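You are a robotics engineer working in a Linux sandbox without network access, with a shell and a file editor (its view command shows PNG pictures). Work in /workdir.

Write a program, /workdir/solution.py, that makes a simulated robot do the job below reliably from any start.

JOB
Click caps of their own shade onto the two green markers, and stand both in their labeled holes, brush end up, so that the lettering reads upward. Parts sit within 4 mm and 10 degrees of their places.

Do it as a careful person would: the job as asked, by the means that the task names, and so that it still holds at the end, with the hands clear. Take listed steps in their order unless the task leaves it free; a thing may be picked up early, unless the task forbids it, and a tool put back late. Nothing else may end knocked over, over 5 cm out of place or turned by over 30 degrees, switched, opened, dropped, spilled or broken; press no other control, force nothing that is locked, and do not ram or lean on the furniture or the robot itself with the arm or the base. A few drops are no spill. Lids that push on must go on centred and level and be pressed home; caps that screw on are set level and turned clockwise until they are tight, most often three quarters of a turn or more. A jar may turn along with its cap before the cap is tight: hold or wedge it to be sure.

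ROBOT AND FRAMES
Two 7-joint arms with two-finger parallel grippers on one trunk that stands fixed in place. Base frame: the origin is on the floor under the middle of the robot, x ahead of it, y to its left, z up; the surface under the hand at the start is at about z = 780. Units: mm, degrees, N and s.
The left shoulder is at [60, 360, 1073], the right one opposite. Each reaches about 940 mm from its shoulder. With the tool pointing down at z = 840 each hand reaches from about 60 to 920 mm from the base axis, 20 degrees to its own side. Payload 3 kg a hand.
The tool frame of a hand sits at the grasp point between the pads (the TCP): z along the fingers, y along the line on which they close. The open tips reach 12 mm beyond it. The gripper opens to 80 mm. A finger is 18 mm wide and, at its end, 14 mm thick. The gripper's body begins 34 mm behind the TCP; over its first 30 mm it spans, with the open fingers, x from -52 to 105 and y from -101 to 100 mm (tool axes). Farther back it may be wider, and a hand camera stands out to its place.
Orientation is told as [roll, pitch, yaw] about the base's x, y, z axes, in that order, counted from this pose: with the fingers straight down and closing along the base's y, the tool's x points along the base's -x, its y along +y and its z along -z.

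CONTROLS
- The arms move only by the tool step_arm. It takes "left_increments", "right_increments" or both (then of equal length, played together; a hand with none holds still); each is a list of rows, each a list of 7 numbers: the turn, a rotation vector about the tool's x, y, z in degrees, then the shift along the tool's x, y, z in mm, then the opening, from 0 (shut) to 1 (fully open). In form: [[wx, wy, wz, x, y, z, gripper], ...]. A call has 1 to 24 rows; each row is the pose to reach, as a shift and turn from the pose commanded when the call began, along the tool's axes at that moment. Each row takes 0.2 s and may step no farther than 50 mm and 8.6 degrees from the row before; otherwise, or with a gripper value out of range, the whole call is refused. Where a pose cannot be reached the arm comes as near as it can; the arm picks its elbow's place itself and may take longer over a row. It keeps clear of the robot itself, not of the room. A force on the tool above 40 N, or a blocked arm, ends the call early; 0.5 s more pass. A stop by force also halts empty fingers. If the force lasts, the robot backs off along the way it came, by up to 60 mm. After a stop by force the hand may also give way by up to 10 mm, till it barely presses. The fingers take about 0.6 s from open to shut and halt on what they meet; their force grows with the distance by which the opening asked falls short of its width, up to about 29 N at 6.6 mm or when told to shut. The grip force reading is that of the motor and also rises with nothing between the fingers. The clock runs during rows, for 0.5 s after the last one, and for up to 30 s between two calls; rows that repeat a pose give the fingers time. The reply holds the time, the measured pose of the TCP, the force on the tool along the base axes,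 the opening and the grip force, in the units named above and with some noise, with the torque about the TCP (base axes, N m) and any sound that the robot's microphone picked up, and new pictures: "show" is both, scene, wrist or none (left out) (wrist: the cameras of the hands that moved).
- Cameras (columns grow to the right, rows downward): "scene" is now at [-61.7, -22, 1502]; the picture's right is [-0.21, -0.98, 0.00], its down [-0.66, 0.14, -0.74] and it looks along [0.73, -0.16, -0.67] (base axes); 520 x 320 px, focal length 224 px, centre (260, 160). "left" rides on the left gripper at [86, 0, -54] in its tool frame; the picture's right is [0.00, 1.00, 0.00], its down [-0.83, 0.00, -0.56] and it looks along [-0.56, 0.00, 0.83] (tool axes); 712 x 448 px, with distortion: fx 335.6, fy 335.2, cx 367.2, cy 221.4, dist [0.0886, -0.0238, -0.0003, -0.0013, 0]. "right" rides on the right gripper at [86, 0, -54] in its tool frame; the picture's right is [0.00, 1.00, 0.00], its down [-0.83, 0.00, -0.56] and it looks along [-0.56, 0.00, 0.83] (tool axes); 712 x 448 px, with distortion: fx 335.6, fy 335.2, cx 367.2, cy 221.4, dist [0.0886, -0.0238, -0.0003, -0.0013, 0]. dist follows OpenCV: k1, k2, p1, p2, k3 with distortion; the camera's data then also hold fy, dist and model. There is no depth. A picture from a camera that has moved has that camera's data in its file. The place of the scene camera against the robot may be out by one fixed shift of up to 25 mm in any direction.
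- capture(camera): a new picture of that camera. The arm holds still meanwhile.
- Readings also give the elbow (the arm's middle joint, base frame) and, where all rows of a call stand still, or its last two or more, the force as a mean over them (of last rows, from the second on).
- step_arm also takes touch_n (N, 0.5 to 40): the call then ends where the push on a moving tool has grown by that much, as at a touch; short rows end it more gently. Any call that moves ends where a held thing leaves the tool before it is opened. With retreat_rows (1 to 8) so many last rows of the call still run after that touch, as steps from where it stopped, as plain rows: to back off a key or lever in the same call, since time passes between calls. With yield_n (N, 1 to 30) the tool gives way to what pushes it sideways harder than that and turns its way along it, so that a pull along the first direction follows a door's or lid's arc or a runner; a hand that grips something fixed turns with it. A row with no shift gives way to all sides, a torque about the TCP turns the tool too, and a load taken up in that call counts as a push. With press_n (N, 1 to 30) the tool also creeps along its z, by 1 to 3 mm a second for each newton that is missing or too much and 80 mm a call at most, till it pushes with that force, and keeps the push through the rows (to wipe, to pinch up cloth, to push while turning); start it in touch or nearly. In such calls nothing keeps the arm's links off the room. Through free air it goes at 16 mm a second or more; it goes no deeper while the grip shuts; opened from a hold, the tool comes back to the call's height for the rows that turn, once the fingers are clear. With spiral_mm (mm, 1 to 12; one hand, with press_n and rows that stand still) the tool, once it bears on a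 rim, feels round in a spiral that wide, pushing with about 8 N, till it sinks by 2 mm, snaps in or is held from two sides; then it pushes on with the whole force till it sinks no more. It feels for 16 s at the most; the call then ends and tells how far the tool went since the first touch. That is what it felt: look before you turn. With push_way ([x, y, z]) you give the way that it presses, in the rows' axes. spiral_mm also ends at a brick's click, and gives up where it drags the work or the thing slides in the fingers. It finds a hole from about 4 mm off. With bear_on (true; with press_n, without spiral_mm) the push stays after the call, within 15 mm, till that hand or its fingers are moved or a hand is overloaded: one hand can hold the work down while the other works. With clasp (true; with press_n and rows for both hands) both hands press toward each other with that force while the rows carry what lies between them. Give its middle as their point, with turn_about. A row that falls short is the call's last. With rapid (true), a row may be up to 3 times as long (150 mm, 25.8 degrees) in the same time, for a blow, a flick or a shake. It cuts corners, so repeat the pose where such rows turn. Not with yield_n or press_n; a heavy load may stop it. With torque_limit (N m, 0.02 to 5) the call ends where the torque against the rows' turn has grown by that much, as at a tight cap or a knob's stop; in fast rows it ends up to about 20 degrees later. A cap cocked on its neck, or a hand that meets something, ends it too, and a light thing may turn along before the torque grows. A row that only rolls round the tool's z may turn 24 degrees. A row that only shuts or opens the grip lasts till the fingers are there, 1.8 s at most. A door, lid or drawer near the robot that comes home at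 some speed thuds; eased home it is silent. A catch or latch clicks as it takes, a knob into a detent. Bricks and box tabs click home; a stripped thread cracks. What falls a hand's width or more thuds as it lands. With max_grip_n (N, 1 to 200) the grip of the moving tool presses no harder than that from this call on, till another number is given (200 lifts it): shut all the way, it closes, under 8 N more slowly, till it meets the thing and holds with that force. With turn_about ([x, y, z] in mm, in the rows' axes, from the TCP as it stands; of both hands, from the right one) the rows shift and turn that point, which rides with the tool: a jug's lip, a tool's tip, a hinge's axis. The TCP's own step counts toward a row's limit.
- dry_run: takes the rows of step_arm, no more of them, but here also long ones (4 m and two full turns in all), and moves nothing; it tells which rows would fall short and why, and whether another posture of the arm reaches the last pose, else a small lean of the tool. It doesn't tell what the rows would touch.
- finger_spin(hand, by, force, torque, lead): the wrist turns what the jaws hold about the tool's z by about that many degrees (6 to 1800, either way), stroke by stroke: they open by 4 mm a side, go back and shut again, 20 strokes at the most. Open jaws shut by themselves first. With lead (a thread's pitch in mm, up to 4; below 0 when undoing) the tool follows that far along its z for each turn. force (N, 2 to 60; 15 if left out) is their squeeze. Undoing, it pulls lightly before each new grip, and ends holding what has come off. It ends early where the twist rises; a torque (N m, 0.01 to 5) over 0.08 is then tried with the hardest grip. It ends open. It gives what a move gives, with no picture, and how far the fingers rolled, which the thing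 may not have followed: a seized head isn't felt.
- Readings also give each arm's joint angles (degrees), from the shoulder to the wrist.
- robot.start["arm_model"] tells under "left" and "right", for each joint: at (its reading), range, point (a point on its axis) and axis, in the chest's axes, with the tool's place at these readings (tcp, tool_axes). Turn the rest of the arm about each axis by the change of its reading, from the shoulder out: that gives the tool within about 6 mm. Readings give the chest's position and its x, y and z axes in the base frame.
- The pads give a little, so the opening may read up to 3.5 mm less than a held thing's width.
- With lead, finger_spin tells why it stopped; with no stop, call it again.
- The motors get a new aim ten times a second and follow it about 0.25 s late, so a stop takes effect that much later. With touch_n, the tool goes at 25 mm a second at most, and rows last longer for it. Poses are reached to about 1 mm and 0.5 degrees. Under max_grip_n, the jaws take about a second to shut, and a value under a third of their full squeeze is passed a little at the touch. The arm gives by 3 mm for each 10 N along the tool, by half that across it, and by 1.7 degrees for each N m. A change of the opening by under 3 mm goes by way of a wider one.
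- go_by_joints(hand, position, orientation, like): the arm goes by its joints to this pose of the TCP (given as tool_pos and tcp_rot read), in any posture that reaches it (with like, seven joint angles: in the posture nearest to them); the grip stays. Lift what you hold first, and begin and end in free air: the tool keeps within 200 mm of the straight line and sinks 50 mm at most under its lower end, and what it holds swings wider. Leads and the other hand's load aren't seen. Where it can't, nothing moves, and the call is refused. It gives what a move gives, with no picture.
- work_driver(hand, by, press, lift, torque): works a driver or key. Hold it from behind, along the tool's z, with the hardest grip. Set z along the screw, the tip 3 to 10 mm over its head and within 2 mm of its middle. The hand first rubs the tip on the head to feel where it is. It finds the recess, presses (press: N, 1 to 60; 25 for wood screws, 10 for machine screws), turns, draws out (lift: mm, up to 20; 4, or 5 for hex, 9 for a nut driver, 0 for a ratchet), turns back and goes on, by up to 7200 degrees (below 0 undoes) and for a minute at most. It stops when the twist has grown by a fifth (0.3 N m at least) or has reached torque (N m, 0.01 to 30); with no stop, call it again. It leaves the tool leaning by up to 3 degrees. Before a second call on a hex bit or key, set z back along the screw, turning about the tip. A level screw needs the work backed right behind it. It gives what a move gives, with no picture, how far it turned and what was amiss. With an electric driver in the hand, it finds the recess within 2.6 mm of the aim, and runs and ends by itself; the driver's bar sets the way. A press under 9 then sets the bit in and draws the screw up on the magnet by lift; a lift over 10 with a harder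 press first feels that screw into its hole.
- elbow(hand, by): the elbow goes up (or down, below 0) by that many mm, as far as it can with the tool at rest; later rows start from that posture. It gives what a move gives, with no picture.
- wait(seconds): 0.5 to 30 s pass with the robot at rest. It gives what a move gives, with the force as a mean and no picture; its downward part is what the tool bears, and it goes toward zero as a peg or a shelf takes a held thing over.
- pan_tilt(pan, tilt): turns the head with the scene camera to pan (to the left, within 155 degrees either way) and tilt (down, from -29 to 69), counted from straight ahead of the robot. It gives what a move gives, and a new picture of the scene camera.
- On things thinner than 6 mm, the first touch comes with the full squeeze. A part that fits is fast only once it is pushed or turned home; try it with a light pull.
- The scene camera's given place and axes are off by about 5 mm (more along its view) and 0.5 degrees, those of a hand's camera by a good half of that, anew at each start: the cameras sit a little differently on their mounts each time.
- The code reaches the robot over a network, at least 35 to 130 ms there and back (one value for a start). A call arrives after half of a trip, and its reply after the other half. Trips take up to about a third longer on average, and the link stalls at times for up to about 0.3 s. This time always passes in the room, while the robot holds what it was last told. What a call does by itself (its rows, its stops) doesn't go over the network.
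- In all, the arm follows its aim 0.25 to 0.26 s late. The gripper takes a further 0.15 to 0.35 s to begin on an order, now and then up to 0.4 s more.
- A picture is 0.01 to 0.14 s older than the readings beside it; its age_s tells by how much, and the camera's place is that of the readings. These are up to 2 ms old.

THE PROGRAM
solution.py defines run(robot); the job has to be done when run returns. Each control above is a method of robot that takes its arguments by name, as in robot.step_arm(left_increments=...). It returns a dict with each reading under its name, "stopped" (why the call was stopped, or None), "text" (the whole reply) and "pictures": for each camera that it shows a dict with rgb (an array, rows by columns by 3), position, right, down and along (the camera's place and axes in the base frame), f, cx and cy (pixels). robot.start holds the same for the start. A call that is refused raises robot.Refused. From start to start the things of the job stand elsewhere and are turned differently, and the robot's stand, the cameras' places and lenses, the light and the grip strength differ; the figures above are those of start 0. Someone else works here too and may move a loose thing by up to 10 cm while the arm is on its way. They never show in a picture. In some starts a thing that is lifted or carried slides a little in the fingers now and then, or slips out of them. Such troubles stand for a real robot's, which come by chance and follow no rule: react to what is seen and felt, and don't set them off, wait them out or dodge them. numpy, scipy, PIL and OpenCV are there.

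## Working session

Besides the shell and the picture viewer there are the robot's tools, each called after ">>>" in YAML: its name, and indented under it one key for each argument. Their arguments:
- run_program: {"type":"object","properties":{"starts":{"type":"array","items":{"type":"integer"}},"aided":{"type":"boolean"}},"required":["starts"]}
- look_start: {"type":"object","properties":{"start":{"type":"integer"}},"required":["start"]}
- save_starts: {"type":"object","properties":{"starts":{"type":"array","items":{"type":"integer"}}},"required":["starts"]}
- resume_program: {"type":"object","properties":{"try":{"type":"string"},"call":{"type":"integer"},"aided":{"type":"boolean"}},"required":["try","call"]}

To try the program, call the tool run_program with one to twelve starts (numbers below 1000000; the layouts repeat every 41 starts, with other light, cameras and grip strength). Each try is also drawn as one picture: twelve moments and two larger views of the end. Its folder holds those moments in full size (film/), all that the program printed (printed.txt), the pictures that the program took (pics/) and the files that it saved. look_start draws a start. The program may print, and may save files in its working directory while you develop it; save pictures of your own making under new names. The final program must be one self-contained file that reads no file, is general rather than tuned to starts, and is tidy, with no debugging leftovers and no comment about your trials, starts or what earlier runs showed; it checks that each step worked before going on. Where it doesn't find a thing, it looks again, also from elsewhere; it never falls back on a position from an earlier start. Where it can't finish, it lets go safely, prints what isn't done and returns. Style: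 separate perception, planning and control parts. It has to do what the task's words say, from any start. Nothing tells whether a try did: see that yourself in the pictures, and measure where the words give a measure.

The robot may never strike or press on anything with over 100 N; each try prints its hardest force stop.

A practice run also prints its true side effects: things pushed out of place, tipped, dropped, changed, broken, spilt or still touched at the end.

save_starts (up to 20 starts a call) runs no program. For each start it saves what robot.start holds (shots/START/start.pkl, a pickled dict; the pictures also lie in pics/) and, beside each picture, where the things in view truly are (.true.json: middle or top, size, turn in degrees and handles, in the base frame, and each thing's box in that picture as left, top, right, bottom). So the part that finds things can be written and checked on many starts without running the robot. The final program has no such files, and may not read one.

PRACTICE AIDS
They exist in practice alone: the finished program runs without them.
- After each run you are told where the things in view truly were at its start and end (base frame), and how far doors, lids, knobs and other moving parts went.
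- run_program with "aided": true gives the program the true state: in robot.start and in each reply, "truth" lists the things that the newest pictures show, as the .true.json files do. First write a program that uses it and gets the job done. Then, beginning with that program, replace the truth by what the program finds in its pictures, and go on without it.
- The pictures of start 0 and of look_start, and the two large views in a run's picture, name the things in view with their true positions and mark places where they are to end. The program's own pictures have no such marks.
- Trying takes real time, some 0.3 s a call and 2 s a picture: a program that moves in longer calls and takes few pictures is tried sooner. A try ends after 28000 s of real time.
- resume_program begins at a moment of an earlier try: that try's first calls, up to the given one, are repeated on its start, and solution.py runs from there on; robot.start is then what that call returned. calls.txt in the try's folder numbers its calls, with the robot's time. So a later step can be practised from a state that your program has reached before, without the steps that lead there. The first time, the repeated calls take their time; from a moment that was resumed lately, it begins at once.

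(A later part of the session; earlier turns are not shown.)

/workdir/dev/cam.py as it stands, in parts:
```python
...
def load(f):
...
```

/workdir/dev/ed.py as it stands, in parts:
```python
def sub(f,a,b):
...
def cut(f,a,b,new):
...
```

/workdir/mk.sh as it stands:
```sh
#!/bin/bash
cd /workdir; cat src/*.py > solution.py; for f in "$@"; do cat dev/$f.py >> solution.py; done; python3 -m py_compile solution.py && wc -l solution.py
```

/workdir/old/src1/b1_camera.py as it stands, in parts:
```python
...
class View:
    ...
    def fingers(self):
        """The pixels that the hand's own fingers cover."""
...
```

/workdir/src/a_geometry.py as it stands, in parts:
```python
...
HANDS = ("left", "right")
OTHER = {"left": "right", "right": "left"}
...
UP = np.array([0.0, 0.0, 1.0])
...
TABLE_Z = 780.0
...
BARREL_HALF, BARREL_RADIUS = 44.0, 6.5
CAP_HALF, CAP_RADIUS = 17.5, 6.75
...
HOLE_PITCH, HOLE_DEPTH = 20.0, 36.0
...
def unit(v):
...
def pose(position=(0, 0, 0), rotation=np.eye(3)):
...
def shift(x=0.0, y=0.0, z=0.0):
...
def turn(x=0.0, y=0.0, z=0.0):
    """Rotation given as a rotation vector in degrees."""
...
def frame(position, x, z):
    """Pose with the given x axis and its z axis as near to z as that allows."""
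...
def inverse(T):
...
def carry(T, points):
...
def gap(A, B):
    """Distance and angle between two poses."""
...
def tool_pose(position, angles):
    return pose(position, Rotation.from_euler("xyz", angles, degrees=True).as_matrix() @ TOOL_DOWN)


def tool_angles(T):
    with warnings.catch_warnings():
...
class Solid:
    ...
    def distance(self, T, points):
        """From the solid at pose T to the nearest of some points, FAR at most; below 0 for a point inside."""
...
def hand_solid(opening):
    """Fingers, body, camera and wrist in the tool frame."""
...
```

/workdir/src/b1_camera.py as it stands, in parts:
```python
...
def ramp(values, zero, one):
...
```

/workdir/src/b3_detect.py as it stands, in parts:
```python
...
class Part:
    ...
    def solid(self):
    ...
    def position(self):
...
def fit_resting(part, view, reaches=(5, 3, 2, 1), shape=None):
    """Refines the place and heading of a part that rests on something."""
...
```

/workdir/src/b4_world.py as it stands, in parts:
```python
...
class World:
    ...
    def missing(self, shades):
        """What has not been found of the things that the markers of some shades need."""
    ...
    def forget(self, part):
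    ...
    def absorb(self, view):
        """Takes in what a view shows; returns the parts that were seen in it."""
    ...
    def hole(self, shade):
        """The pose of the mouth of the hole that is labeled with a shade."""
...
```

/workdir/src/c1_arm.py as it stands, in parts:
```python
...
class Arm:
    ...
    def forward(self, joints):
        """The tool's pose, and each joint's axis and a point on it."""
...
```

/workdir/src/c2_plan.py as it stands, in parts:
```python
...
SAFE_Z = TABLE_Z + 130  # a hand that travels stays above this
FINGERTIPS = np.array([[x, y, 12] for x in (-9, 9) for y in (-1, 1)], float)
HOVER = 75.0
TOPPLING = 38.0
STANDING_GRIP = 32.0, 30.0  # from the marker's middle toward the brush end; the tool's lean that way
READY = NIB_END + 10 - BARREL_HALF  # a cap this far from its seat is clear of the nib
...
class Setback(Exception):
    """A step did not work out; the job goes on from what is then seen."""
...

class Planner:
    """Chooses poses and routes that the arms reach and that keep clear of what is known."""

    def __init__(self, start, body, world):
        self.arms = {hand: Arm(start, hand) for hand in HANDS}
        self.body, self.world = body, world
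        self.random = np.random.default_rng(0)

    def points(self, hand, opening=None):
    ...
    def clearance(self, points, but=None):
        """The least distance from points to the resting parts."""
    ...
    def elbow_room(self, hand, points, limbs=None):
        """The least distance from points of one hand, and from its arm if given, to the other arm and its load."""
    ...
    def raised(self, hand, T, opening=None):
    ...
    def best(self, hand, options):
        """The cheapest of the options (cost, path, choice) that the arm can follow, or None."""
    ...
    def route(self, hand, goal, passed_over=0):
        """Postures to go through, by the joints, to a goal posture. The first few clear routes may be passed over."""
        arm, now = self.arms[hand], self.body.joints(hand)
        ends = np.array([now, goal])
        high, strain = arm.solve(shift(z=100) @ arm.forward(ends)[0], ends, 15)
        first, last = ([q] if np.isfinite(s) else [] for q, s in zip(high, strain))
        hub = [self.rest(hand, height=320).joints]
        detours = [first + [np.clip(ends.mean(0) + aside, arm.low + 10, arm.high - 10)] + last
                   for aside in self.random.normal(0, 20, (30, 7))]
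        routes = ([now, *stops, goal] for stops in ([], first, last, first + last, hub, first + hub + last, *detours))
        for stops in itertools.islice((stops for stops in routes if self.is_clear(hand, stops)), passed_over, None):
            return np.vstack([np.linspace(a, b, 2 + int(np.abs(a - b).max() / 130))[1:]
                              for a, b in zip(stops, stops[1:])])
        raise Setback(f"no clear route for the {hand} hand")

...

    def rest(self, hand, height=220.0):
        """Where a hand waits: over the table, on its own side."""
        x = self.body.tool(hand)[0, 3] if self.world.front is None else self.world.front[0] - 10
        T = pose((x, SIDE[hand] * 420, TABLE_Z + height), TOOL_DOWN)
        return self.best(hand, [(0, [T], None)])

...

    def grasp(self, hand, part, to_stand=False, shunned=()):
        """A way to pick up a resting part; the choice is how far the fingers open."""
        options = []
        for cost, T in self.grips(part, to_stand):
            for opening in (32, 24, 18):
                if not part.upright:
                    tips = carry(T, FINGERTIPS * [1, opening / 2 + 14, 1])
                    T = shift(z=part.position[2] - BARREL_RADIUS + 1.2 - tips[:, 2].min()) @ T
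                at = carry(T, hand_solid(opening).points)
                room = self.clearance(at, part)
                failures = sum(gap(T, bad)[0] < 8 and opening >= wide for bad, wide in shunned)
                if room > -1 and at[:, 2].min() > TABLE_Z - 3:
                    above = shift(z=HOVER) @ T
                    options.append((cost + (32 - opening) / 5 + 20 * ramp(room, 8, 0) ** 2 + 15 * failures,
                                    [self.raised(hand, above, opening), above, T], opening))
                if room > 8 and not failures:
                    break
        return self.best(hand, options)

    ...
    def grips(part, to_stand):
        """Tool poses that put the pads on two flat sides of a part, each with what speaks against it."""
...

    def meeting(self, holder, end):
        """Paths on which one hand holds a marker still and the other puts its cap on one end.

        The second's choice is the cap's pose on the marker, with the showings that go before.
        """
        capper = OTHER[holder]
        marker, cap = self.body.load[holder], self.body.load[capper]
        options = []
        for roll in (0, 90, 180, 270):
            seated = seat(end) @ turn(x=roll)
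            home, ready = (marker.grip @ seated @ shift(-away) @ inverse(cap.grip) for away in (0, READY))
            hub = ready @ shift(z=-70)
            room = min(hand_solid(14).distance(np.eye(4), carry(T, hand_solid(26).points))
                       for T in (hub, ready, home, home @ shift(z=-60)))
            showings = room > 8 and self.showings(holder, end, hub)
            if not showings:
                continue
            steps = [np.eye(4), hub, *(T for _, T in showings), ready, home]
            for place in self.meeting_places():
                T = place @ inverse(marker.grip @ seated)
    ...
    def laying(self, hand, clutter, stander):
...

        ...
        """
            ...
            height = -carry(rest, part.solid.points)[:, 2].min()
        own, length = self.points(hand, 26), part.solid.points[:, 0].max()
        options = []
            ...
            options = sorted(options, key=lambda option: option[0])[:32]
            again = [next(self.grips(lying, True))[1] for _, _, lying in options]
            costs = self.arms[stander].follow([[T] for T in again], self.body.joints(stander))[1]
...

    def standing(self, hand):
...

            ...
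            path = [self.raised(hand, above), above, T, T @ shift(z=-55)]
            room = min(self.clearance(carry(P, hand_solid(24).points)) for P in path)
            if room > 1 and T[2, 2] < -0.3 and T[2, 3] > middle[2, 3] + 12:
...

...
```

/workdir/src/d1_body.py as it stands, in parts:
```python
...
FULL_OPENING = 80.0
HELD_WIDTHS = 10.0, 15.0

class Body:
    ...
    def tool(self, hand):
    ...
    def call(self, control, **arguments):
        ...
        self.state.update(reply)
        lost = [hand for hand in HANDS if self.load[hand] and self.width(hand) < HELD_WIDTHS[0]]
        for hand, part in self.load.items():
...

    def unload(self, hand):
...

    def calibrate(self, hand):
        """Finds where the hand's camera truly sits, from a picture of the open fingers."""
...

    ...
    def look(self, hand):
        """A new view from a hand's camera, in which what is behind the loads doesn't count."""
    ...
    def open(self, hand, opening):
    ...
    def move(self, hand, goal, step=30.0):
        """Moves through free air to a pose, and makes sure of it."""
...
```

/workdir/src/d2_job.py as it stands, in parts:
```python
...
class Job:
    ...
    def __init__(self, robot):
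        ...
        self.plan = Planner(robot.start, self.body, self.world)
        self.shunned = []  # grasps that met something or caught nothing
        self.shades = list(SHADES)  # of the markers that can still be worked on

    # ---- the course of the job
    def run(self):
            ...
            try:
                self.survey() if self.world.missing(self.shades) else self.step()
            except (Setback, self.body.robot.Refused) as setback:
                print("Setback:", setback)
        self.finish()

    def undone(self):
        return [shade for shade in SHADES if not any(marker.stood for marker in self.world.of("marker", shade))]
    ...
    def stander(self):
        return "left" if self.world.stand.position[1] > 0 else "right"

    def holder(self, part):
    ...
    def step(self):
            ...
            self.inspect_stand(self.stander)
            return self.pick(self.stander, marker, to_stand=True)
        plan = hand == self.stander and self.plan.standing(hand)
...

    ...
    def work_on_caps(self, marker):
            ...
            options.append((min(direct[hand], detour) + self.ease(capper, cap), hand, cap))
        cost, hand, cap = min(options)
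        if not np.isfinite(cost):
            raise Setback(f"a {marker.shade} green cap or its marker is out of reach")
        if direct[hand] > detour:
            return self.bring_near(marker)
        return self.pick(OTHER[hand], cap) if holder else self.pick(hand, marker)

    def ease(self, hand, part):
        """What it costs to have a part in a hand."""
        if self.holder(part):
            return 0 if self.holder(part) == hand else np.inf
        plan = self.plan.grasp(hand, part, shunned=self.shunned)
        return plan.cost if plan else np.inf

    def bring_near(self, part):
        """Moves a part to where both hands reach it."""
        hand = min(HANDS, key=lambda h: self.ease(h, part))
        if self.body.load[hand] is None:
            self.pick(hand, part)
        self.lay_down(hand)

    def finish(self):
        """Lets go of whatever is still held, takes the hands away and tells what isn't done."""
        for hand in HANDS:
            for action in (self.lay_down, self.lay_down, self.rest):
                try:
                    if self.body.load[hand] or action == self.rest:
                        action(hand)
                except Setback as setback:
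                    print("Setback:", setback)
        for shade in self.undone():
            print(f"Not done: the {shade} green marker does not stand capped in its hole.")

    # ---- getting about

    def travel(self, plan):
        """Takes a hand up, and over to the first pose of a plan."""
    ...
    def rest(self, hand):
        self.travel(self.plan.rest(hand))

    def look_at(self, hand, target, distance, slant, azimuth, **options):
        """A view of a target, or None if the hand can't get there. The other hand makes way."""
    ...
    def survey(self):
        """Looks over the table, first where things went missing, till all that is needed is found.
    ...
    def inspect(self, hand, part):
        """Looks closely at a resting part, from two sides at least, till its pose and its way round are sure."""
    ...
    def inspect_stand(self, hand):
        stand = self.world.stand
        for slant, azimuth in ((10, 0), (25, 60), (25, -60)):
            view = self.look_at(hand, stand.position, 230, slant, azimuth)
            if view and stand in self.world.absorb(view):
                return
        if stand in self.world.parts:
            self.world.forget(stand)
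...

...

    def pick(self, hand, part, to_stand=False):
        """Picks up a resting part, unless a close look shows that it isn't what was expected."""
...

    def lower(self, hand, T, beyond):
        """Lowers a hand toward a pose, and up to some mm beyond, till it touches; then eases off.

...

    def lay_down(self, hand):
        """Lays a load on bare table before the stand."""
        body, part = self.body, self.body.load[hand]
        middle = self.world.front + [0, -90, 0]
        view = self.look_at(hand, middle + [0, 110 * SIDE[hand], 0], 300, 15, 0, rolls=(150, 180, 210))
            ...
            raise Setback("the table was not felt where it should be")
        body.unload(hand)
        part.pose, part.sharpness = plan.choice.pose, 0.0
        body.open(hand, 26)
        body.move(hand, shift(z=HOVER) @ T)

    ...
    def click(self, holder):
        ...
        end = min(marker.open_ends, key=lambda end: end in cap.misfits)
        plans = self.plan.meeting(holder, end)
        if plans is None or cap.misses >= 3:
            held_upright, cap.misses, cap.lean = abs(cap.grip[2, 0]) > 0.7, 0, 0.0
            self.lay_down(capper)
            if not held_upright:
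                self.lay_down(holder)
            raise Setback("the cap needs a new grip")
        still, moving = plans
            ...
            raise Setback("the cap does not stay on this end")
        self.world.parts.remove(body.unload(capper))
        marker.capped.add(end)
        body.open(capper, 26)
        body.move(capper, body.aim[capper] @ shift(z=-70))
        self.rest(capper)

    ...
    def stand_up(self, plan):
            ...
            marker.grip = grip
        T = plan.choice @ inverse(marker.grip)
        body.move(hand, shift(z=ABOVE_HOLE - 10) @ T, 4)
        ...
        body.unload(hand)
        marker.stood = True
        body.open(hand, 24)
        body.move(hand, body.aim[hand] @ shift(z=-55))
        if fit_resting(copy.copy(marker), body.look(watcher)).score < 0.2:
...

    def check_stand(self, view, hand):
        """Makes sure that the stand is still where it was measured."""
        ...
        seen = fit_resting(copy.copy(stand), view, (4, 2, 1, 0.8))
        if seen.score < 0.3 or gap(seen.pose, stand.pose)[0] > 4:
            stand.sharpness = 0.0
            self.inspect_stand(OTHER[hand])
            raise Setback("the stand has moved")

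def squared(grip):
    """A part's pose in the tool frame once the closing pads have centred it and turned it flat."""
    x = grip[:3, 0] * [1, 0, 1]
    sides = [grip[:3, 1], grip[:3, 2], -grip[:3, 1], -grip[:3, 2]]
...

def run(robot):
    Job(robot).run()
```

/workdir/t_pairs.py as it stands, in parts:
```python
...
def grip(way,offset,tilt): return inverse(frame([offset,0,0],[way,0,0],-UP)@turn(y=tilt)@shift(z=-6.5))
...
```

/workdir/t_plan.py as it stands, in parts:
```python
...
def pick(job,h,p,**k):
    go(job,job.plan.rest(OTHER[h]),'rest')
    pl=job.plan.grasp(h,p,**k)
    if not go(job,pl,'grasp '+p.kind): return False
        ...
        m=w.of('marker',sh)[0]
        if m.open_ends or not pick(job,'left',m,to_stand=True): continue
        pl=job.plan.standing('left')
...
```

```bash
cd /workdir && cp -r src old/src_23 && cat dev/ed.py && cat > /tmp/e1.py <<'EOF'
exec(open('dev/ed.py').read())
sub('a',"degrees=True)\n\nclass Solid","degrees=True)\n\n\nclass Solid")
# --- routes stay over the table
cut('c2','        routes = ([now, *stops, goal]','    def rest(self','''        routes = [[now, *stops, goal] for stops in ([], first, last, first + last, hub, first + hub + last, *detours)]
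        brinks = ([self.world.front[0] - 50] if self.body.load[hand] else []) + [-np.inf]
        clear = (stops for brink in brinks for stops in routes if self.is_clear(hand, stops, brink))
        for stops in itertools.islice(clear, passed_over, None):
            return np.vstack([np.linspace(a, b, 2 + int(np.abs(a - b).max() / 130))[1:]
                              for a, b in zip(stops, stops[1:])])
        raise Setback(f"no clear route for the {hand} hand")

    def is_clear(self, hand, stops, brink):
        """Whether a route keeps off the table, the parts and the other arm, with the tool's x beyond a brink."""
        postures = np.vstack([np.linspace(a, b, 3 + int(np.abs(a - b).max() / 8)) for a, b in zip(stops, stops[1:])])
        points, margins = self.points(hand), []
        for T, limbs in zip(self.arms[hand].forward(postures)[0], self.arms[hand].limbs(postures)):
            at = carry(T, points)
            margins.append([at[:, 2].min() - SAFE_Z + 15, limbs[:, 2].min() - SAFE_Z - 50, self.clearance(at) - 30,
                            self.elbow_room(hand, at, limbs) - 40, T[0, 3] - brink])
        margins = np.array(margins)
        return np.all(margins > np.minimum(margins[[0, -1]].min(0), 0) - 5)

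''')
# --- grasps
cut('c2','    def grasp(self','    def meeting(self','''    def grasp(self, hand, part, purpose="cap"):
        """A way to pick up a resting part, in order to "cap", "stand" or "move" it.

        The choice is the width that is gripped and how far the fingers open for it.
        """
        options = []
        for cost, T in grips(part, purpose):
            width = 2 * (CAP_HALF if abs(T[:3, 1] @ part.pose[:3, 0]) > 0.7 else BARREL_RADIUS)
            for play in (19, 11, 5):
                opening = round(width + play)
                if not part.upright:
                    tips = carry(T, FINGERTIPS * [1, opening / 2 + 14, 1])
                    T = shift(z=max(part.position[2] - BARREL_RADIUS, TABLE_Z - 1) + 1.2 - tips[:, 2].min()) @ T
                at = carry(T, hand_solid(opening).points)
                room = self.clearance(at, part)
                failures = sum(gap(T, bad)[0] < 8 and opening >= wide for bad, wide in self.shunned)
                if room > -1 and at[:, 2].min() > TABLE_Z - 3 and failures < 2:
                    above = shift(z=HOVER) @ T
                    options.append((cost + (19 - play) / 5 + 20 * ramp(room, 8, 0) ** 2 + 15 * failures,
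                                    [self.raised(hand, above, opening), above, T], (width, opening)))
                if room > 8 and not failures:
                    break
        return self.best(hand, options)

    def neighbours(self, part):
        """The loose parts that lie near a part, the nearest first."""
        points = carry(part.pose, part.solid.points)
        rooms = {other: other.solid.distance(other.pose, points) for other in self.world.resting
                 if other is not part and other.kind != "stand" and not other.stood}
        return sorted((other for other in rooms if rooms[other] < 35), key=rooms.get)

''')
sub('c2','class Planner:','''def grips(part, purpose):
    """Tool poses that put the pads on two flat sides of a part, each with what speaks against it."""
    if part.upright:
        for roll, tilt in itertools.product((0, 90, 180, 270), (0, 12, -12)):
            side = (part.pose @ turn(x=roll))[:3, 1] * [1, 1, 0]
            yield abs(tilt) / 3, frame(part.position + (CAP_HALF - 8) * UP, side, -UP) @ turn(y=tilt)
        return
    axis = unit(part.pose[:3, 0] * [1, 1, 0])
    if purpose == "stand":
        offset, tilt = STANDING_GRIP
        ways = [(0, -1, offset, tilt, 0), (3, -1, offset - 8, tilt, 0), (3, -1, offset, tilt - 7, 0)]
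    else:
        # A cap's mouth is best kept toward the camera; a marker's only open end, away from it and near the fingers.
        better = 1 if part.kind == "cap" else sum(part.capped)
        middle = 0 if part.kind == "cap" else -18 * better
        offsets = (-4, 0, 4) if part.kind == "cap" else range(-36, 37, 6)
        ways = [(6 * (way == -better) + abs(offset - middle) / 3 + abs(tilt) / 6 + abs(lean), way, offset, tilt, lean)
                for way in (1, -1) for offset in offsets for tilt in (0, -12, 12, 22, 32)
                for lean in ((0, -9, 9) if offset == middle else (0,))]
    for cost, way, offset, tilt, lean in ways:
        yield cost, frame(part.position + offset * axis, way * axis, -UP) @ turn(x=lean) @ turn(y=tilt) @ shift(z=-6)
    if purpose == "move" and part.kind == "cap":
        for way, offset, tilt in itertools.product((1, -1), (0, 3, 6), (12, 22)):
            endways = frame(part.position, way * np.cross(axis, UP), -UP)
            yield 15 + offset, endways @ shift(-offset) @ turn(y=tilt) @ shift(z=-6)


class Planner:''')
sub('c2',"        self.random = np.random.default_rng(0)\n","        self.shunned = []  # grasps that met something or caught nothing\n        self.random = np.random.default_rng(0)\n")
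sub('c2',"next(self.grips(lying, True))[1]",'next(grips(lying, "stand"))[1]')
sub('c2',"own, length = self.points(hand, 26), part","own, length = self.points(hand, self.body.width(hand) + RELEASE), part")
sub('c2',"HOVER = 75.0\n","HOVER = 75.0\nRELEASE = 13.0  # how much the fingers part to let go\n")
sub('c2',"""        marker, cap = self.body.load[holder], self.body.load[capper]
        options = []
        for roll in (0, 90, 180, 270):""","""        marker, cap = self.body.load[holder], self.body.load[capper]
        options = []
        for roll in (0, 90, 180, 270):""")
# --- job
sub('d2',"        self.shunned = []  # grasps that met something or caught nothing\n","")
sub('d2','''            try:
                self.survey() if self.world.missing(self.shades) else self.step()
            except (Setback, self.body.robot.Refused) as setback:
                print("Setback:", setback)
        self.finish()
''','''            self.attempt(self.survey if self.world.missing(self.shades) else self.step)
        self.finish()

    def attempt(self, action, *arguments):
        try:
            action(*arguments)
        except (Setback, self.body.robot.Refused, ValueError) as setback:
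            print("Setback:", setback)
''')
sub('d2','self.world.stand.position[1] > 0','self.world.front[1] > 0')
sub('d2','marker, to_stand=True)','marker, "stand")')
cut('d2','        cost, hand, cap = min(options)','    # ---- getting about','''        cost, hand, cap = min(options)
        if direct[hand] > detour or not np.isfinite(min(direct.values())):
            return self.bring_near(marker)
        if not np.isfinite(cost):
            return self.bring_near(cap)
        return self.pick(OTHER[hand], cap, "cap") if holder else self.pick(hand, marker, "cap")

    def ease(self, hand, part, purpose="cap"):
        """What it costs to have a part in a hand."""
        if self.holder(part):
            return 0 if self.holder(part) == hand else np.inf
        plan = self.plan.grasp(hand, part, purpose)
        return plan.cost if plan else np.inf

    def bring_near(self, part):
        """Moves a part to where both hands reach it; if it is hemmed in, moves a neighbour instead."""
        for thing in [part] + self.plan.neighbours(part):
            cost, hand = min((self.ease(hand, thing, "move"), hand) for hand in HANDS)
            if np.isfinite(cost):
                if self.body.load[hand] is not thing:
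                    self.lay_down(hand)
                    self.pick(hand, thing, "move")
                return self.lay_down(hand)
        self.plan.shunned.clear()
        self.world.forget(part)
        raise Setback(f"the {part.shade} green {part.kind} is out of reach")

    def finish(self):
        """Lets go of whatever is still held, takes the hands away and tells what isn't done."""
        for hand in HANDS:
            for action in (self.lay_down, self.lay_down, self.rest):
                self.attempt(action, hand)
        for shade in self.undone():
            print(f"Not done: the {shade} green marker does not stand capped in its hole.")

''')
sub('d2','''        self.travel(self.plan.rest(hand))
''','''        self.travel(self.plan.rest(hand))
''')
cut('d2','    def pick(self','    def lower(self','''    def pick(self, hand, part, purpose):
        """Picks up a resting part, unless a close look shows that it isn't what was expected."""
        body, expected = self.body, (part.shade, len(part.capped))
        self.inspect(hand, part)
        if (part.shade, len(part.capped)) != expected:
            raise Setback(f"from near, the {part.kind} looks different")
        plan = self.plan.grasp(hand, part, purpose)
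        if plan is None:
            if purpose == "stand":
                return self.bring_near(part)
            raise Setback(f"the {hand} hand can't reach the {part.kind}")
        width, opening = plan.choice
        self.travel(plan)
        body.opening[hand] = opening
        body.move(hand, plan.path[1])
        was = part.pose
        fit_resting(part, body.look(hand), (5, 3, 2, 1, 0.8))
        if part.score < 0.2 or gap(was, part.pose)[0] > 8:
            part.pose, part.sharpness = was, 0.0
            raise Setback(f"the {part.kind} has moved")
        T = part.pose @ inverse(was) @ plan.path[2]
        body.move(hand, shift(z=28) @ T, 12)
        self.lower(hand, T, 0)
        body.open(hand, 0)
        if not width - 3 < body.width(hand) < width + 2:
            self.plan.shunned.append((T, opening))
            body.open(hand, opening)
            raise Setback(f"the fingers missed the {part.kind}")
        part.grip, body.load[hand] = squared(inverse(body.tool(hand)) @ part.pose), part
        body.move(hand, plan.path[1])

''')
sub('d2','''        """Lays a load on bare table before the stand."""
        body, part = self.body, self.body.load[hand]
''','''        """Lays a hand's load, if it has one, on bare table before the stand."""
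        body, part = self.body, self.body.load[hand]
        if part is None:
            return
''')
sub('d2','''        body.unload(hand)
        part.pose, part.sharpness = plan.choice.pose, 0.0
        body.open(hand, 26)
''','''        body.release(hand)
        part.pose, part.sharpness = plan.choice.pose, 0.0
''')
sub('d2','''        self.world.parts.remove(body.unload(capper))
        marker.capped.add(end)
        body.open(capper, 26)
''','''        self.world.parts.remove(cap)
        marker.capped.add(end)
        body.release(capper)
''')
sub('d2','''        body.unload(hand)
        marker.stood = True
        body.open(hand, 24)
''','''        marker.stood = True
        body.release(hand)
''')
sub('c2',"hand_solid(24).points","hand_solid(26).points")
sub('d2','''        plans = self.plan.meeting(holder, end)
        if plans is None or cap.misses >= 3:
            held_upright, cap.misses, cap.lean = abs(cap.grip[2, 0]) > 0.7, 0, 0.0
            self.lay_down(capper)
            if not held_upright:
                self.lay_down(holder)
''','''        plans = abs(cap.grip[1, 0]) < 0.7 and cap.misses < 3 and self.plan.meeting(holder, end)
        if not plans:
            held_as_usual, cap.misses, cap.lean = abs(cap.grip[0, 0]) > 0.7, 0, 0.0
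            self.lay_down(capper)
            if held_as_usual:
                self.lay_down(holder)
''')
cut('d2','        T = plan.choice @ inverse(marker.grip)','        marker.stood = True','''        if not self.feel_for_hole(hand, plan.choice @ inverse(marker.grip)):
            body.move(hand, plan.path[1])
            self.inspect_stand(watcher)
            raise Setback("the marker did not go down its hole")
''')
sub('d2','    def check_stand(self','''    def feel_for_hole(self, hand, T):
        """Lowers a marker to the floor of its hole, trying close by if it meets the rim; returns whether it got there."""
        for x, y in ((0, 0), (1.5, 1.5), (-1.5, -1.5), (1.5, -1.5), (-1.5, 1.5)):
            above = shift(x, y, HOLE_DEPTH + 12) @ T
            self.body.move(hand, above, 4)
            height = self.lower(hand, shift(x, y) @ T, 20)
            if height is not None and height < HOLE_DEPTH / 2:
                return True
            self.body.move(hand, above)
        return False

    def check_stand(self''')
sub('d2','''        if seen.score < 0.3 or gap(seen.pose, stand.pose)[0] > 4:
            stand.sharpness = 0.0
''','''        if seen.score < 0.3 or gap(seen.pose, stand.pose)[0] > 5:
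''')
sub('d2','''        stand = self.world.stand
        for slant, azimuth in ((10, 0), (25, 60), (25, -60)):
            view = self.look_at(hand, stand.position, 230, slant, azimuth)
            if view and stand in self.world.absorb(view):
                return
''','''        """Measures the stand from above; later glimpses of it count only if it has moved."""
        stand = self.world.stand
        stand.sharpness = 0.0
        for slant, azimuth in ((10, 0), (25, 60), (25, -60)):
            view = self.look_at(hand, stand.position, 230, slant, azimuth)
            if view and stand in self.world.absorb(view):
                stand.sharpness = np.inf
                return
''')
cut('d2','    x = grip[:3, 0] * [1, 0, 1]','\n\ndef run(robot)','''    k = np.argmax(np.abs(grip[1, :3]))
    askew = np.cross(grip[:3, k] * np.sign(grip[1, k]), [0, 1, 0]) + 1e-9
    flat = turn(*unit(askew) * np.degrees(np.arcsin(np.linalg.norm(askew)))) @ grip
    return pose(grip[:3, 3] * [1, 0, 1], flat[:3, :3])
''')
sub('d1',"HELD_WIDTHS = 10.0, 15.0","EMPTY = 10.0  # fingers that are closer than this hold nothing")
sub('d1',"< HELD_WIDTHS[0]]","< EMPTY]")
sub('d1','''    def calibrate(self''','''    def release(self, hand):
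        self.unload(hand)
        self.open(hand, self.width(hand) + RELEASE)

    def calibrate(self''')
EOF
python3 /tmp/e1.py && ./mk.sh hook && sed -i 's/pl=job.plan.grasp(h,p,\*\*k)/pl=job.plan.grasp(h,p,**k)/; s/to_stand=True/purpose="stand"/' t_plan.py && export OMP_NUM_THREADS=1 && (python3 t_plan.py 10 13 v | cut -c1-150)
```

```text
def sub(f,a,b):
    f='src/'+[x for x in __import__('os').listdir('src') if x.startswith(f)][0]
    s=open(f).read(); assert s.count(a)==1,(f,a,s.count(a)); open(f,'w').write(s.replace(a,b))
def cut(f,a,b,new):
    f='src/'+[x for x in __import__('os').listdir('src') if x.startswith(f)][0]
    s=open(f).read(); assert s.count(a)==1,(f,a,s.count(a)); i=s.index(a); j=s.index(b,i) if b else len(s); open(f,'w').write(s[:i]+new+s[j:])
1889 solution.py
10 [660. 262. 826.] []
   rest right 0.7 stops 1 [ -4. -11.  -4. 142.  -1.  49.  -7.] [ 510. -420. 1000.] [0. 0. 0.]
   grasp marker left 15.5 stops 1 [12. 52.  3. 58. -4. 81. -7.] [772. 186. 794.] [ -0.  12. -23.]
   rest left 1.4 stops 1 [ -3. -11.  -5. 142.  -1.  49.  -7.] [ 510.  420. 1000.] [0. 0. 0.]
   grasp cap right 11.0 stops 2 [  24.   56.   29.   62.  -34.   59. -137.] [674. 163. 806.] [   0.   12. -167.]
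   rest right 2.5 stops 1 [ -8. -11.   1. 142.   0.  49.  -8.] [ 510. -420. 1000.] [0. 0. 0.]
   still left 8.5 stops 2 [   1.   15.   20.  127.   96.   63. -141.] [ 550.    8. 1006.] [ -0. -78. -90.]
   moving right 8.5 stops 1 [ 15.  19.  32.  76. -18.  96. -44.] [ 550.   -0. 1093.] [ 0. 12. 90.]
       [('right', array([-73., -86., -35.])), ('right', array([-73.,  82., -34.])), ('left', array([ -26., -129.,   93.])), ('left', array([-25., 123.
   rest right 1.7 stops 1 [ -8. -11.   1. 142.   0.  49.  -8.] [ 510. -420. 1000.] [0. 0. 0.]
   lay left 3.8 stops 2 [  7.   8.  20. 132. -18.  48. -51.] [520. 159. 795.] [  0.  12. -90.]
   rest left 0.8 stops 1 [ -8. -11.   1. 142.   0.  49.  -8.] [ 510.  420. 1000.] [0. 0. 0.]
   grasp marker right 1.0 stops 1 [ 13.  21.   3. 113.  -2.  46. -68.] [ 648. -189.  797.] [ 0.  0. 85.]
   rest right 1.0 stops 1 [ -8. -11.   1. 142.   0.  49.  -8.] [ 510. -420. 1000.] [0. 0. 0.]
   grasp cap left 2.1 stops 2 [  -2.   33.   32.  100.  -21.   53. -169.] [659.  75. 794.] [  0.   0. 153.]
   rest left 2.1 stops 2 [ -8. -11.   1. 142.   0.  49.  -8.] [ 510.  420. 1000.] [0. 0. 0.]
   still right 5.1 stops 1 [ -9.  13.  29. 127. 101.  73.  38.] [ 550.   -7. 1060.] [90. 90.  0.]
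   moving left 5.1 stops 2 [-18.  25.  29. 129.  92.  76.  28.] [550.   7. 999.] [-90.  90.   0.]
       [('left', array([-59., -66.,  28.])), ('left', array([-60.,  60.,  29.])), ('right', array([ 62., -65.,  42.])), ('right', array([61., 61., 42.
   rest left 1.5 stops 1 [-24. -11.  16. 142.   4.  49. -11.] [ 510.  420. 1000.] [0. 0. 0.]
   rest right 1.6 stops 1 [-21. -11.  14. 142.   3.  49. -10.] [ 510. -420. 1000.] [0. 0. 0.]
   grasp cap left 2.6 stops 2 [   1.   54.   19.   60.  -16.   69. -168.] [819. 200. 794.] [  0.   0. 174.]
   rest left 2.5 stops 2 [ -8. -11.   1. 142.   0.  49.  -8.] [ 510.  420. 1000.] [0. 0. 0.]
   still right 7.4 stops 1 [-13.  21.  35. 130. 131.  80. -24.] [ 591.   -6. 1067.] [120.  45.  -0.]
   moving left 7.4 stops 2 [  -3.    7.   15.  111.   66.   89. -159.] [ 552.    6. 1115.] [ 60. -45. 180.]
       [('left', array([59., 66., 28.])), ('left', array([ 60., -60.,  29.])), ('right', array([ 62., -65.,  42.])), ('right', array([61., 61., 42.]))
   rest left 2.1 stops 2 [-17. -11.   9. 142.   2.  49.  -9.] [ 510.  420. 1000.] [0. 0. 0.]
   lay right 6.7 stops 2 [   2.   17.   39.  125.  -16.   43. -129.] [485.   2. 793.] [   0.   -0. -180.]
   rest right 1.6 stops 1 [ -8. -11.   1. 142.   0.  49.  -8.] [ 510. -420. 1000.] [0. 0. 0.]
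   grasp marker left 1.7 stops 1 [14. 32. 22. 96.  6. 78. 33.] [520.   2. 796.] [ 0. 30.  0.]
   stand left 1.9 stops 2 [ -21.   19.   18.  110.   59.   71. -124.] [660. 299. 931.] [ -0. -60. -90.]
   watch right 2.5 stops 1 [ 16.  27.  35. 112.  49.   3.  10.] [574. 142. 996.] [ 46.  -6. -19.]
   rest right 1.6 stops 1 [-25. -11.  17. 142.   4.  49. -11.] [ 510. -420. 1000.] [0. 0. 0.]
   grasp marker left 1.5 stops 2 [ 19.  18.  19. 117. -31.  69. -35.] [520. 107. 796.] [  0.  30. -90.]
   stand left 1.6 stops 3 [ -26.   20.   19.  109.   56.   74. -125.] [660. 339. 931.] [ -0. -60. -90.]
   watch right 4.0 stops 1 [ 25.  30.  28. 106.  41.   3.  20.] [574. 182. 996.] [ 46.  -6. -19.]
   t 18.3
11 [560. 162. 826.] []
   rest right 3.2 stops 1 [ -4. -29.  -6. 159.  -4.  50.  -7.] [ 410. -420. 1000.] [0. 0. 0.]
   grasp marker left 0.9 stops 1 [ 12.  37.  21.  90. -15.  56.   1.] [673.  26. 793.] [  0.   0. -36.]
   rest left 3.8 stops 1 [ -7. -29.  -3. 159.  -2.  50.  -8.] [ 410.  420. 1000.] [0. 0. 0.]
   grasp cap right 1.4 stops 1 [  8.  29.  34. 108. -21.  50. -37.] [545.  45. 806.] [ 0.  0. 90.]
   rest right 3.7 stops 1 [-33. -31.  24. 158.  16.  52. -22.] [ 410. -420. 1000.] [0. 0. 0.]
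   still left 8.3 stops 2 [  48.  -15.   -6.  150.  130.   32. -105.] [ 417.    6. 1044.] [-60. -45.   0.]
   moving right 8.3 stops 1 [  8.  43.  39.  53.   6. 125. -71.] [ 457.   -0. 1079.] [ 41. -21. 112.]
       [('right', array([-54., -83., -14.])), ('right', array([-54.,  85., -13.])), ('left', array([  36., -105.,  100.])), ('left', array([ -7., 105.
   rest right 4.6 stops 1 [-40. -33.  32. 158.  21.  53. -26.] [ 410. -420. 1000.] [0. 0. 0.]
   lay left 4.4 stops 2 [  20.    0.   22.  143.   -0.   37. -137.] [402.  42. 793.] [   0.   -0. -180.]
   rest left 3.9 stops 1 [-30. -31.  21. 158.  14.  51. -20.] [ 410.  420. 1000.] [0. 0. 0.]
   grasp marker right 1.2 stops 1 [-31.  21.  41. 120. -20.  45. -51.] [ 629. -265.  797.] [ 0.  0. 74.]
   rest right 3.5 stops 1 [-30. -31.  21. 158.  14.  51. -20.] [ 410. -420. 1000.] [0. 0. 0.]
   grasp cap left 2.7 stops 2 [   6.   47.   33.   78.  -27.   63. -175.] [692.  -7. 794.] [  0.   0. 142.]
   rest left 5.1 stops 2 [-30. -31.  21. 158.  14.  51. -20.] [ 410.  420. 1000.] [0. 0. 0.]
   still right 7.7 stops 1 [-12.  -2.  35. 145. 109.  77.  35.] [ 450.   -7. 1060.] [90. 90.  0.]
   moving left 7.7 stops 1 [ -5.  12.  17. 146. 100.  82.  22.] [450.   7. 999.] [-90.  90.   0.]
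       [('left', array([-61., -63.,  28.])), ('left', array([-61.,  63.,  28.])), ('right', array([ 63., -62.,  47.])), ('right', array([63., 64., 47.
   rest left 3.9 stops 1 [-30. -31.  21. 158.  14.  51. -20.] [ 410.  420. 1000.] [0. 0. 0.]
   rest right 4.0 stops 1 [-30. -31.  21. 158.  14.  51. -20.] [ 410. -420. 1000.] [0. 0. 0.]
   grasp cap left 4.4 stops 2 [ -26.   51.   64.   97.  -51.   65. -190.] [664.  87. 794.] [  0.   0. 117.]
   rest left 5.2 stops 2 [-30. -31.  21. 158.  14.  51. -20.] [ 410.  420. 1000.] [0. 0. 0.]
   still right 8.3 stops 1 [ -8.   7.  34. 147. 139.  88. -26.] [ 491.   -6. 1067.] [120.  45.  -0.]
   moving left 8.3 stops 4 [ -77.   55.  108.  135.   21.   50. -131.] [ 452.    6. 1115.] [ 60. -45. 180.]
       [('left', array([61., 63., 28.])), ('left', array([ 61., -63.,  28.])), ('right', array([ 63., -62.,  47.])), ('right', array([63., 64., 47.]))
   rest left 3.4 stops 2 [-122.   64.  116.  154.  -56.   78.   34.] [ 410.  420. 1000.] [0. 0. 0.]
   lay right 6.2 stops 2 [  12.    4.   31.  139.   -3.   38. -135.] [420. -28. 793.] [   0.   -0. -180.]
   rest right 3.9 stops 1 [-37. -32.  28. 158.  18.  52. -24.] [ 410. -420. 1000.] [0. 0. 0.]
   grasp marker left 2.3 stops 2 [  1.  31.  42. 106.  -0.  72.  43.] [455. -28. 796.] [ 0. 30.  0.]
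   stand left 2.3 stops 2 [ -28.    4.   36.  131.   70.   62. -127.] [560. 199. 931.] [ -0. -60. -90.]
   watch right 1.8 stops 1 [ -3.   3.  50. 138.  21.   7.  18.] [ 473.   59. 1014.] [ 26. -22.   3.]
   rest right 3.6 stops 1 [-35. -32.  27. 158.  17.  52. -23.] [ 410. -420. 1000.] [0. 0. 0.]
   grasp marker left 2.8 stops 2 [ -5.  -7.  49. 153. -58.  18. -81.] [385.  42. 796.] [  0.  30. 180.]
   stand left 2.0 stops 3 [  -9.    3.   11.  131.   68.   68. -129.] [560. 239. 931.] [ -0. -60. -90.]
   watch right 2.0 stops 1 [ 26.   7.  23. 133.  13.   8.  28.] [ 473.   99. 1014.] [ 26. -22.   3.]
   t 19.1
12 [610. 262. 826.] []
   rest right 1.2 stops 1 [-10. -19.   2. 151.   1.  49.  -9.] [ 460. -420. 1000.] [0. 0. 0.]
   grasp marker left 0.6 stops 1 [ 14.  34.   6.  93.  -4.  54. -12.] [713. 139. 793.] [  0.   0. -33.]
   rest left 1.5 stops 1 [ -3. -19.  -6. 151.  -2.  49.  -7.] [ 460.  420. 1000.] [0. 0. 0.]
   grasp cap right 5.6 stops 1 [  20.   47.   34.   78.  -28.   63. -124.] [583. 154. 806.] [   0.    0. -178.]
   rest right 2.9 stops 1 [-41. -23.  33. 150.  16.  50. -21.] [ 460. -420. 1000.] [0. 0. 0.]
   still left 9.1 stops 2 [   1.   12.   20.  136.  105.   76. -149.] [ 500.    7. 1015.] [-90. -90.   0.]
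   moving right 9.1 stops 1 [  7.   1.  32. 102.  -1.  77. -50.] [ 500.   -0. 1068.] [ 0. -0. 90.]
       [('right', array([-55., -83.,  -7.])), ('right', array([-56.,  85.,  -7.])), ('left', array([  36., -105.,   99.])), ('left', array([ 36., 105.
   rest right 1.7 stops 1 [-41. -23.  33. 150.  16.  50. -21.] [ 460. -420. 1000.] [0. 0. 0.]
   lay left 4.2 stops 2 [ 10.   1.  20. 142.  -1.  37. -60.] [470. 124. 793.] [  0.  -0. -90.]
   rest left 1.4 stops 1 [ -8. -19.  -1. 151.  -0.  49.  -8.] [ 460.  420. 1000.] [0. 0. 0.]
   grasp marker right 1.2 stops 1 [-24.  25.  42. 115. -23.  48. -56.] [ 634. -193.  797.] [ 0.  0. 87.]
   rest right 1.7 stops 1 [-45. -24.  36. 150.  18.  51. -22.] [ 460. -420. 1000.] [0. 0. 0.]
   grasp cap left 2.1 stops 2 [  -1.   29.   30.  105.  -19.   50. -166.] [634.  72. 794.] [  0.   0. 155.]
   rest left 2.6 stops 2 [-25. -20.  17. 151.   7.  49. -14.] [ 460.  420. 1000.] [0. 0. 0.]
   still right 5.5 stops 1 [-35.  10.  57. 136. 103.  71.  35.] [ 500.   -7. 1060.] [90. 90.  0.]
   moving left 5.5 stops 1 [-14.  18.  25. 138.  96.  79.  24.] [500.   7. 999.] [-90.  90.   0.]
       [('left', array([-60., -62.,  26.])), ('left', array([-60.,  64.,  26.])), ('right', array([ 57., -62.,  48.])), ('right', array([57., 64., 48.
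   rest left 2.0 stops 1 [-25. -20.  17. 151.   7.  49. -14.] [ 460.  420. 1000.] [0. 0. 0.]
   rest right 2.0 stops 1 [-45. -24.  37. 150.  18.  51. -22.] [ 460. -420. 1000.] [0. 0. 0.]
   grasp cap left 2.3 stops 2 [  10.   44.   16.   76.  -12.   61. -153.] [749.  94. 794.] [  0.   0. 180.]
   rest left 2.8 stops 2 [ -8. -19.  -1. 151.  -0.  49.  -8.] [ 460.  420. 1000.] [0. 0. 0.]
   still right 7.4 stops 1 [-16.  15.  39. 139. 134.  83. -26.] [ 541.   -6. 1067.] [120.  45.  -0.]
   moving left 7.4 stops 2 [   2.   -2.   11.  120.   68.   88. -161.] [ 502.    6. 1115.] [ 60. -45. 180.]
       [('left', array([60., 62., 26.])), ('left', array([ 60., -64.,  26.])), ('right', array([ 57., -62.,  48.])), ('right', array([57., 64., 48.]))
   rest left 2.6 stops 2 [-19. -20.  10. 151.   5.  49. -12.] [ 460.  420. 1000.] [0. 0. 0.]
   lay right 6.6 stops 2 [   4.   15.   38.  127.  -14.   42. -129.] [470.   2. 793.] [   0.   -0. -180.]
   rest right 2.1 stops 1 [-46. -24.  38. 150.  19.  51. -23.] [ 460. -420. 1000.] [0. 0. 0.]
   grasp marker left 1.5 stops 1 [ 11.  31.  26. 100.   5.  77.  35.] [505.   2. 796.] [ 0. 30.  0.]
   stand left 2.0 stops 2 [ -25.   12.   21.  121.   61.   71. -128.] [610. 299. 931.] [ -0. -60. -90.]
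   watch right 2.7 stops 1 [ 12.  23.  43. 119.  62.  -2.   0.] [517. 137. 998.] [ 46.  -6. -19.]
   rest right 2.2 stops 1 [-41. -23.  33. 150.  16.  50. -21.] [ 460. -420. 1000.] [0. 0. 0.]
   grasp marker left 1.6 stops 2 [ 18.  12.  21. 126. -29.  67. -32.] [470. 107. 796.] [  0.  30. -90.]
   stand left 1.7 stops 3 [ -19.   12.    9.  119.   60.   76. -130.] [610. 339. 931.] [ -0. -60. -90.]
   watch right 3.4 stops 1 [ 21.  26.  36. 115.  48.  -3.  16.] [517. 177. 998.] [ 46.  -6. -19.]
   t 18.7
```

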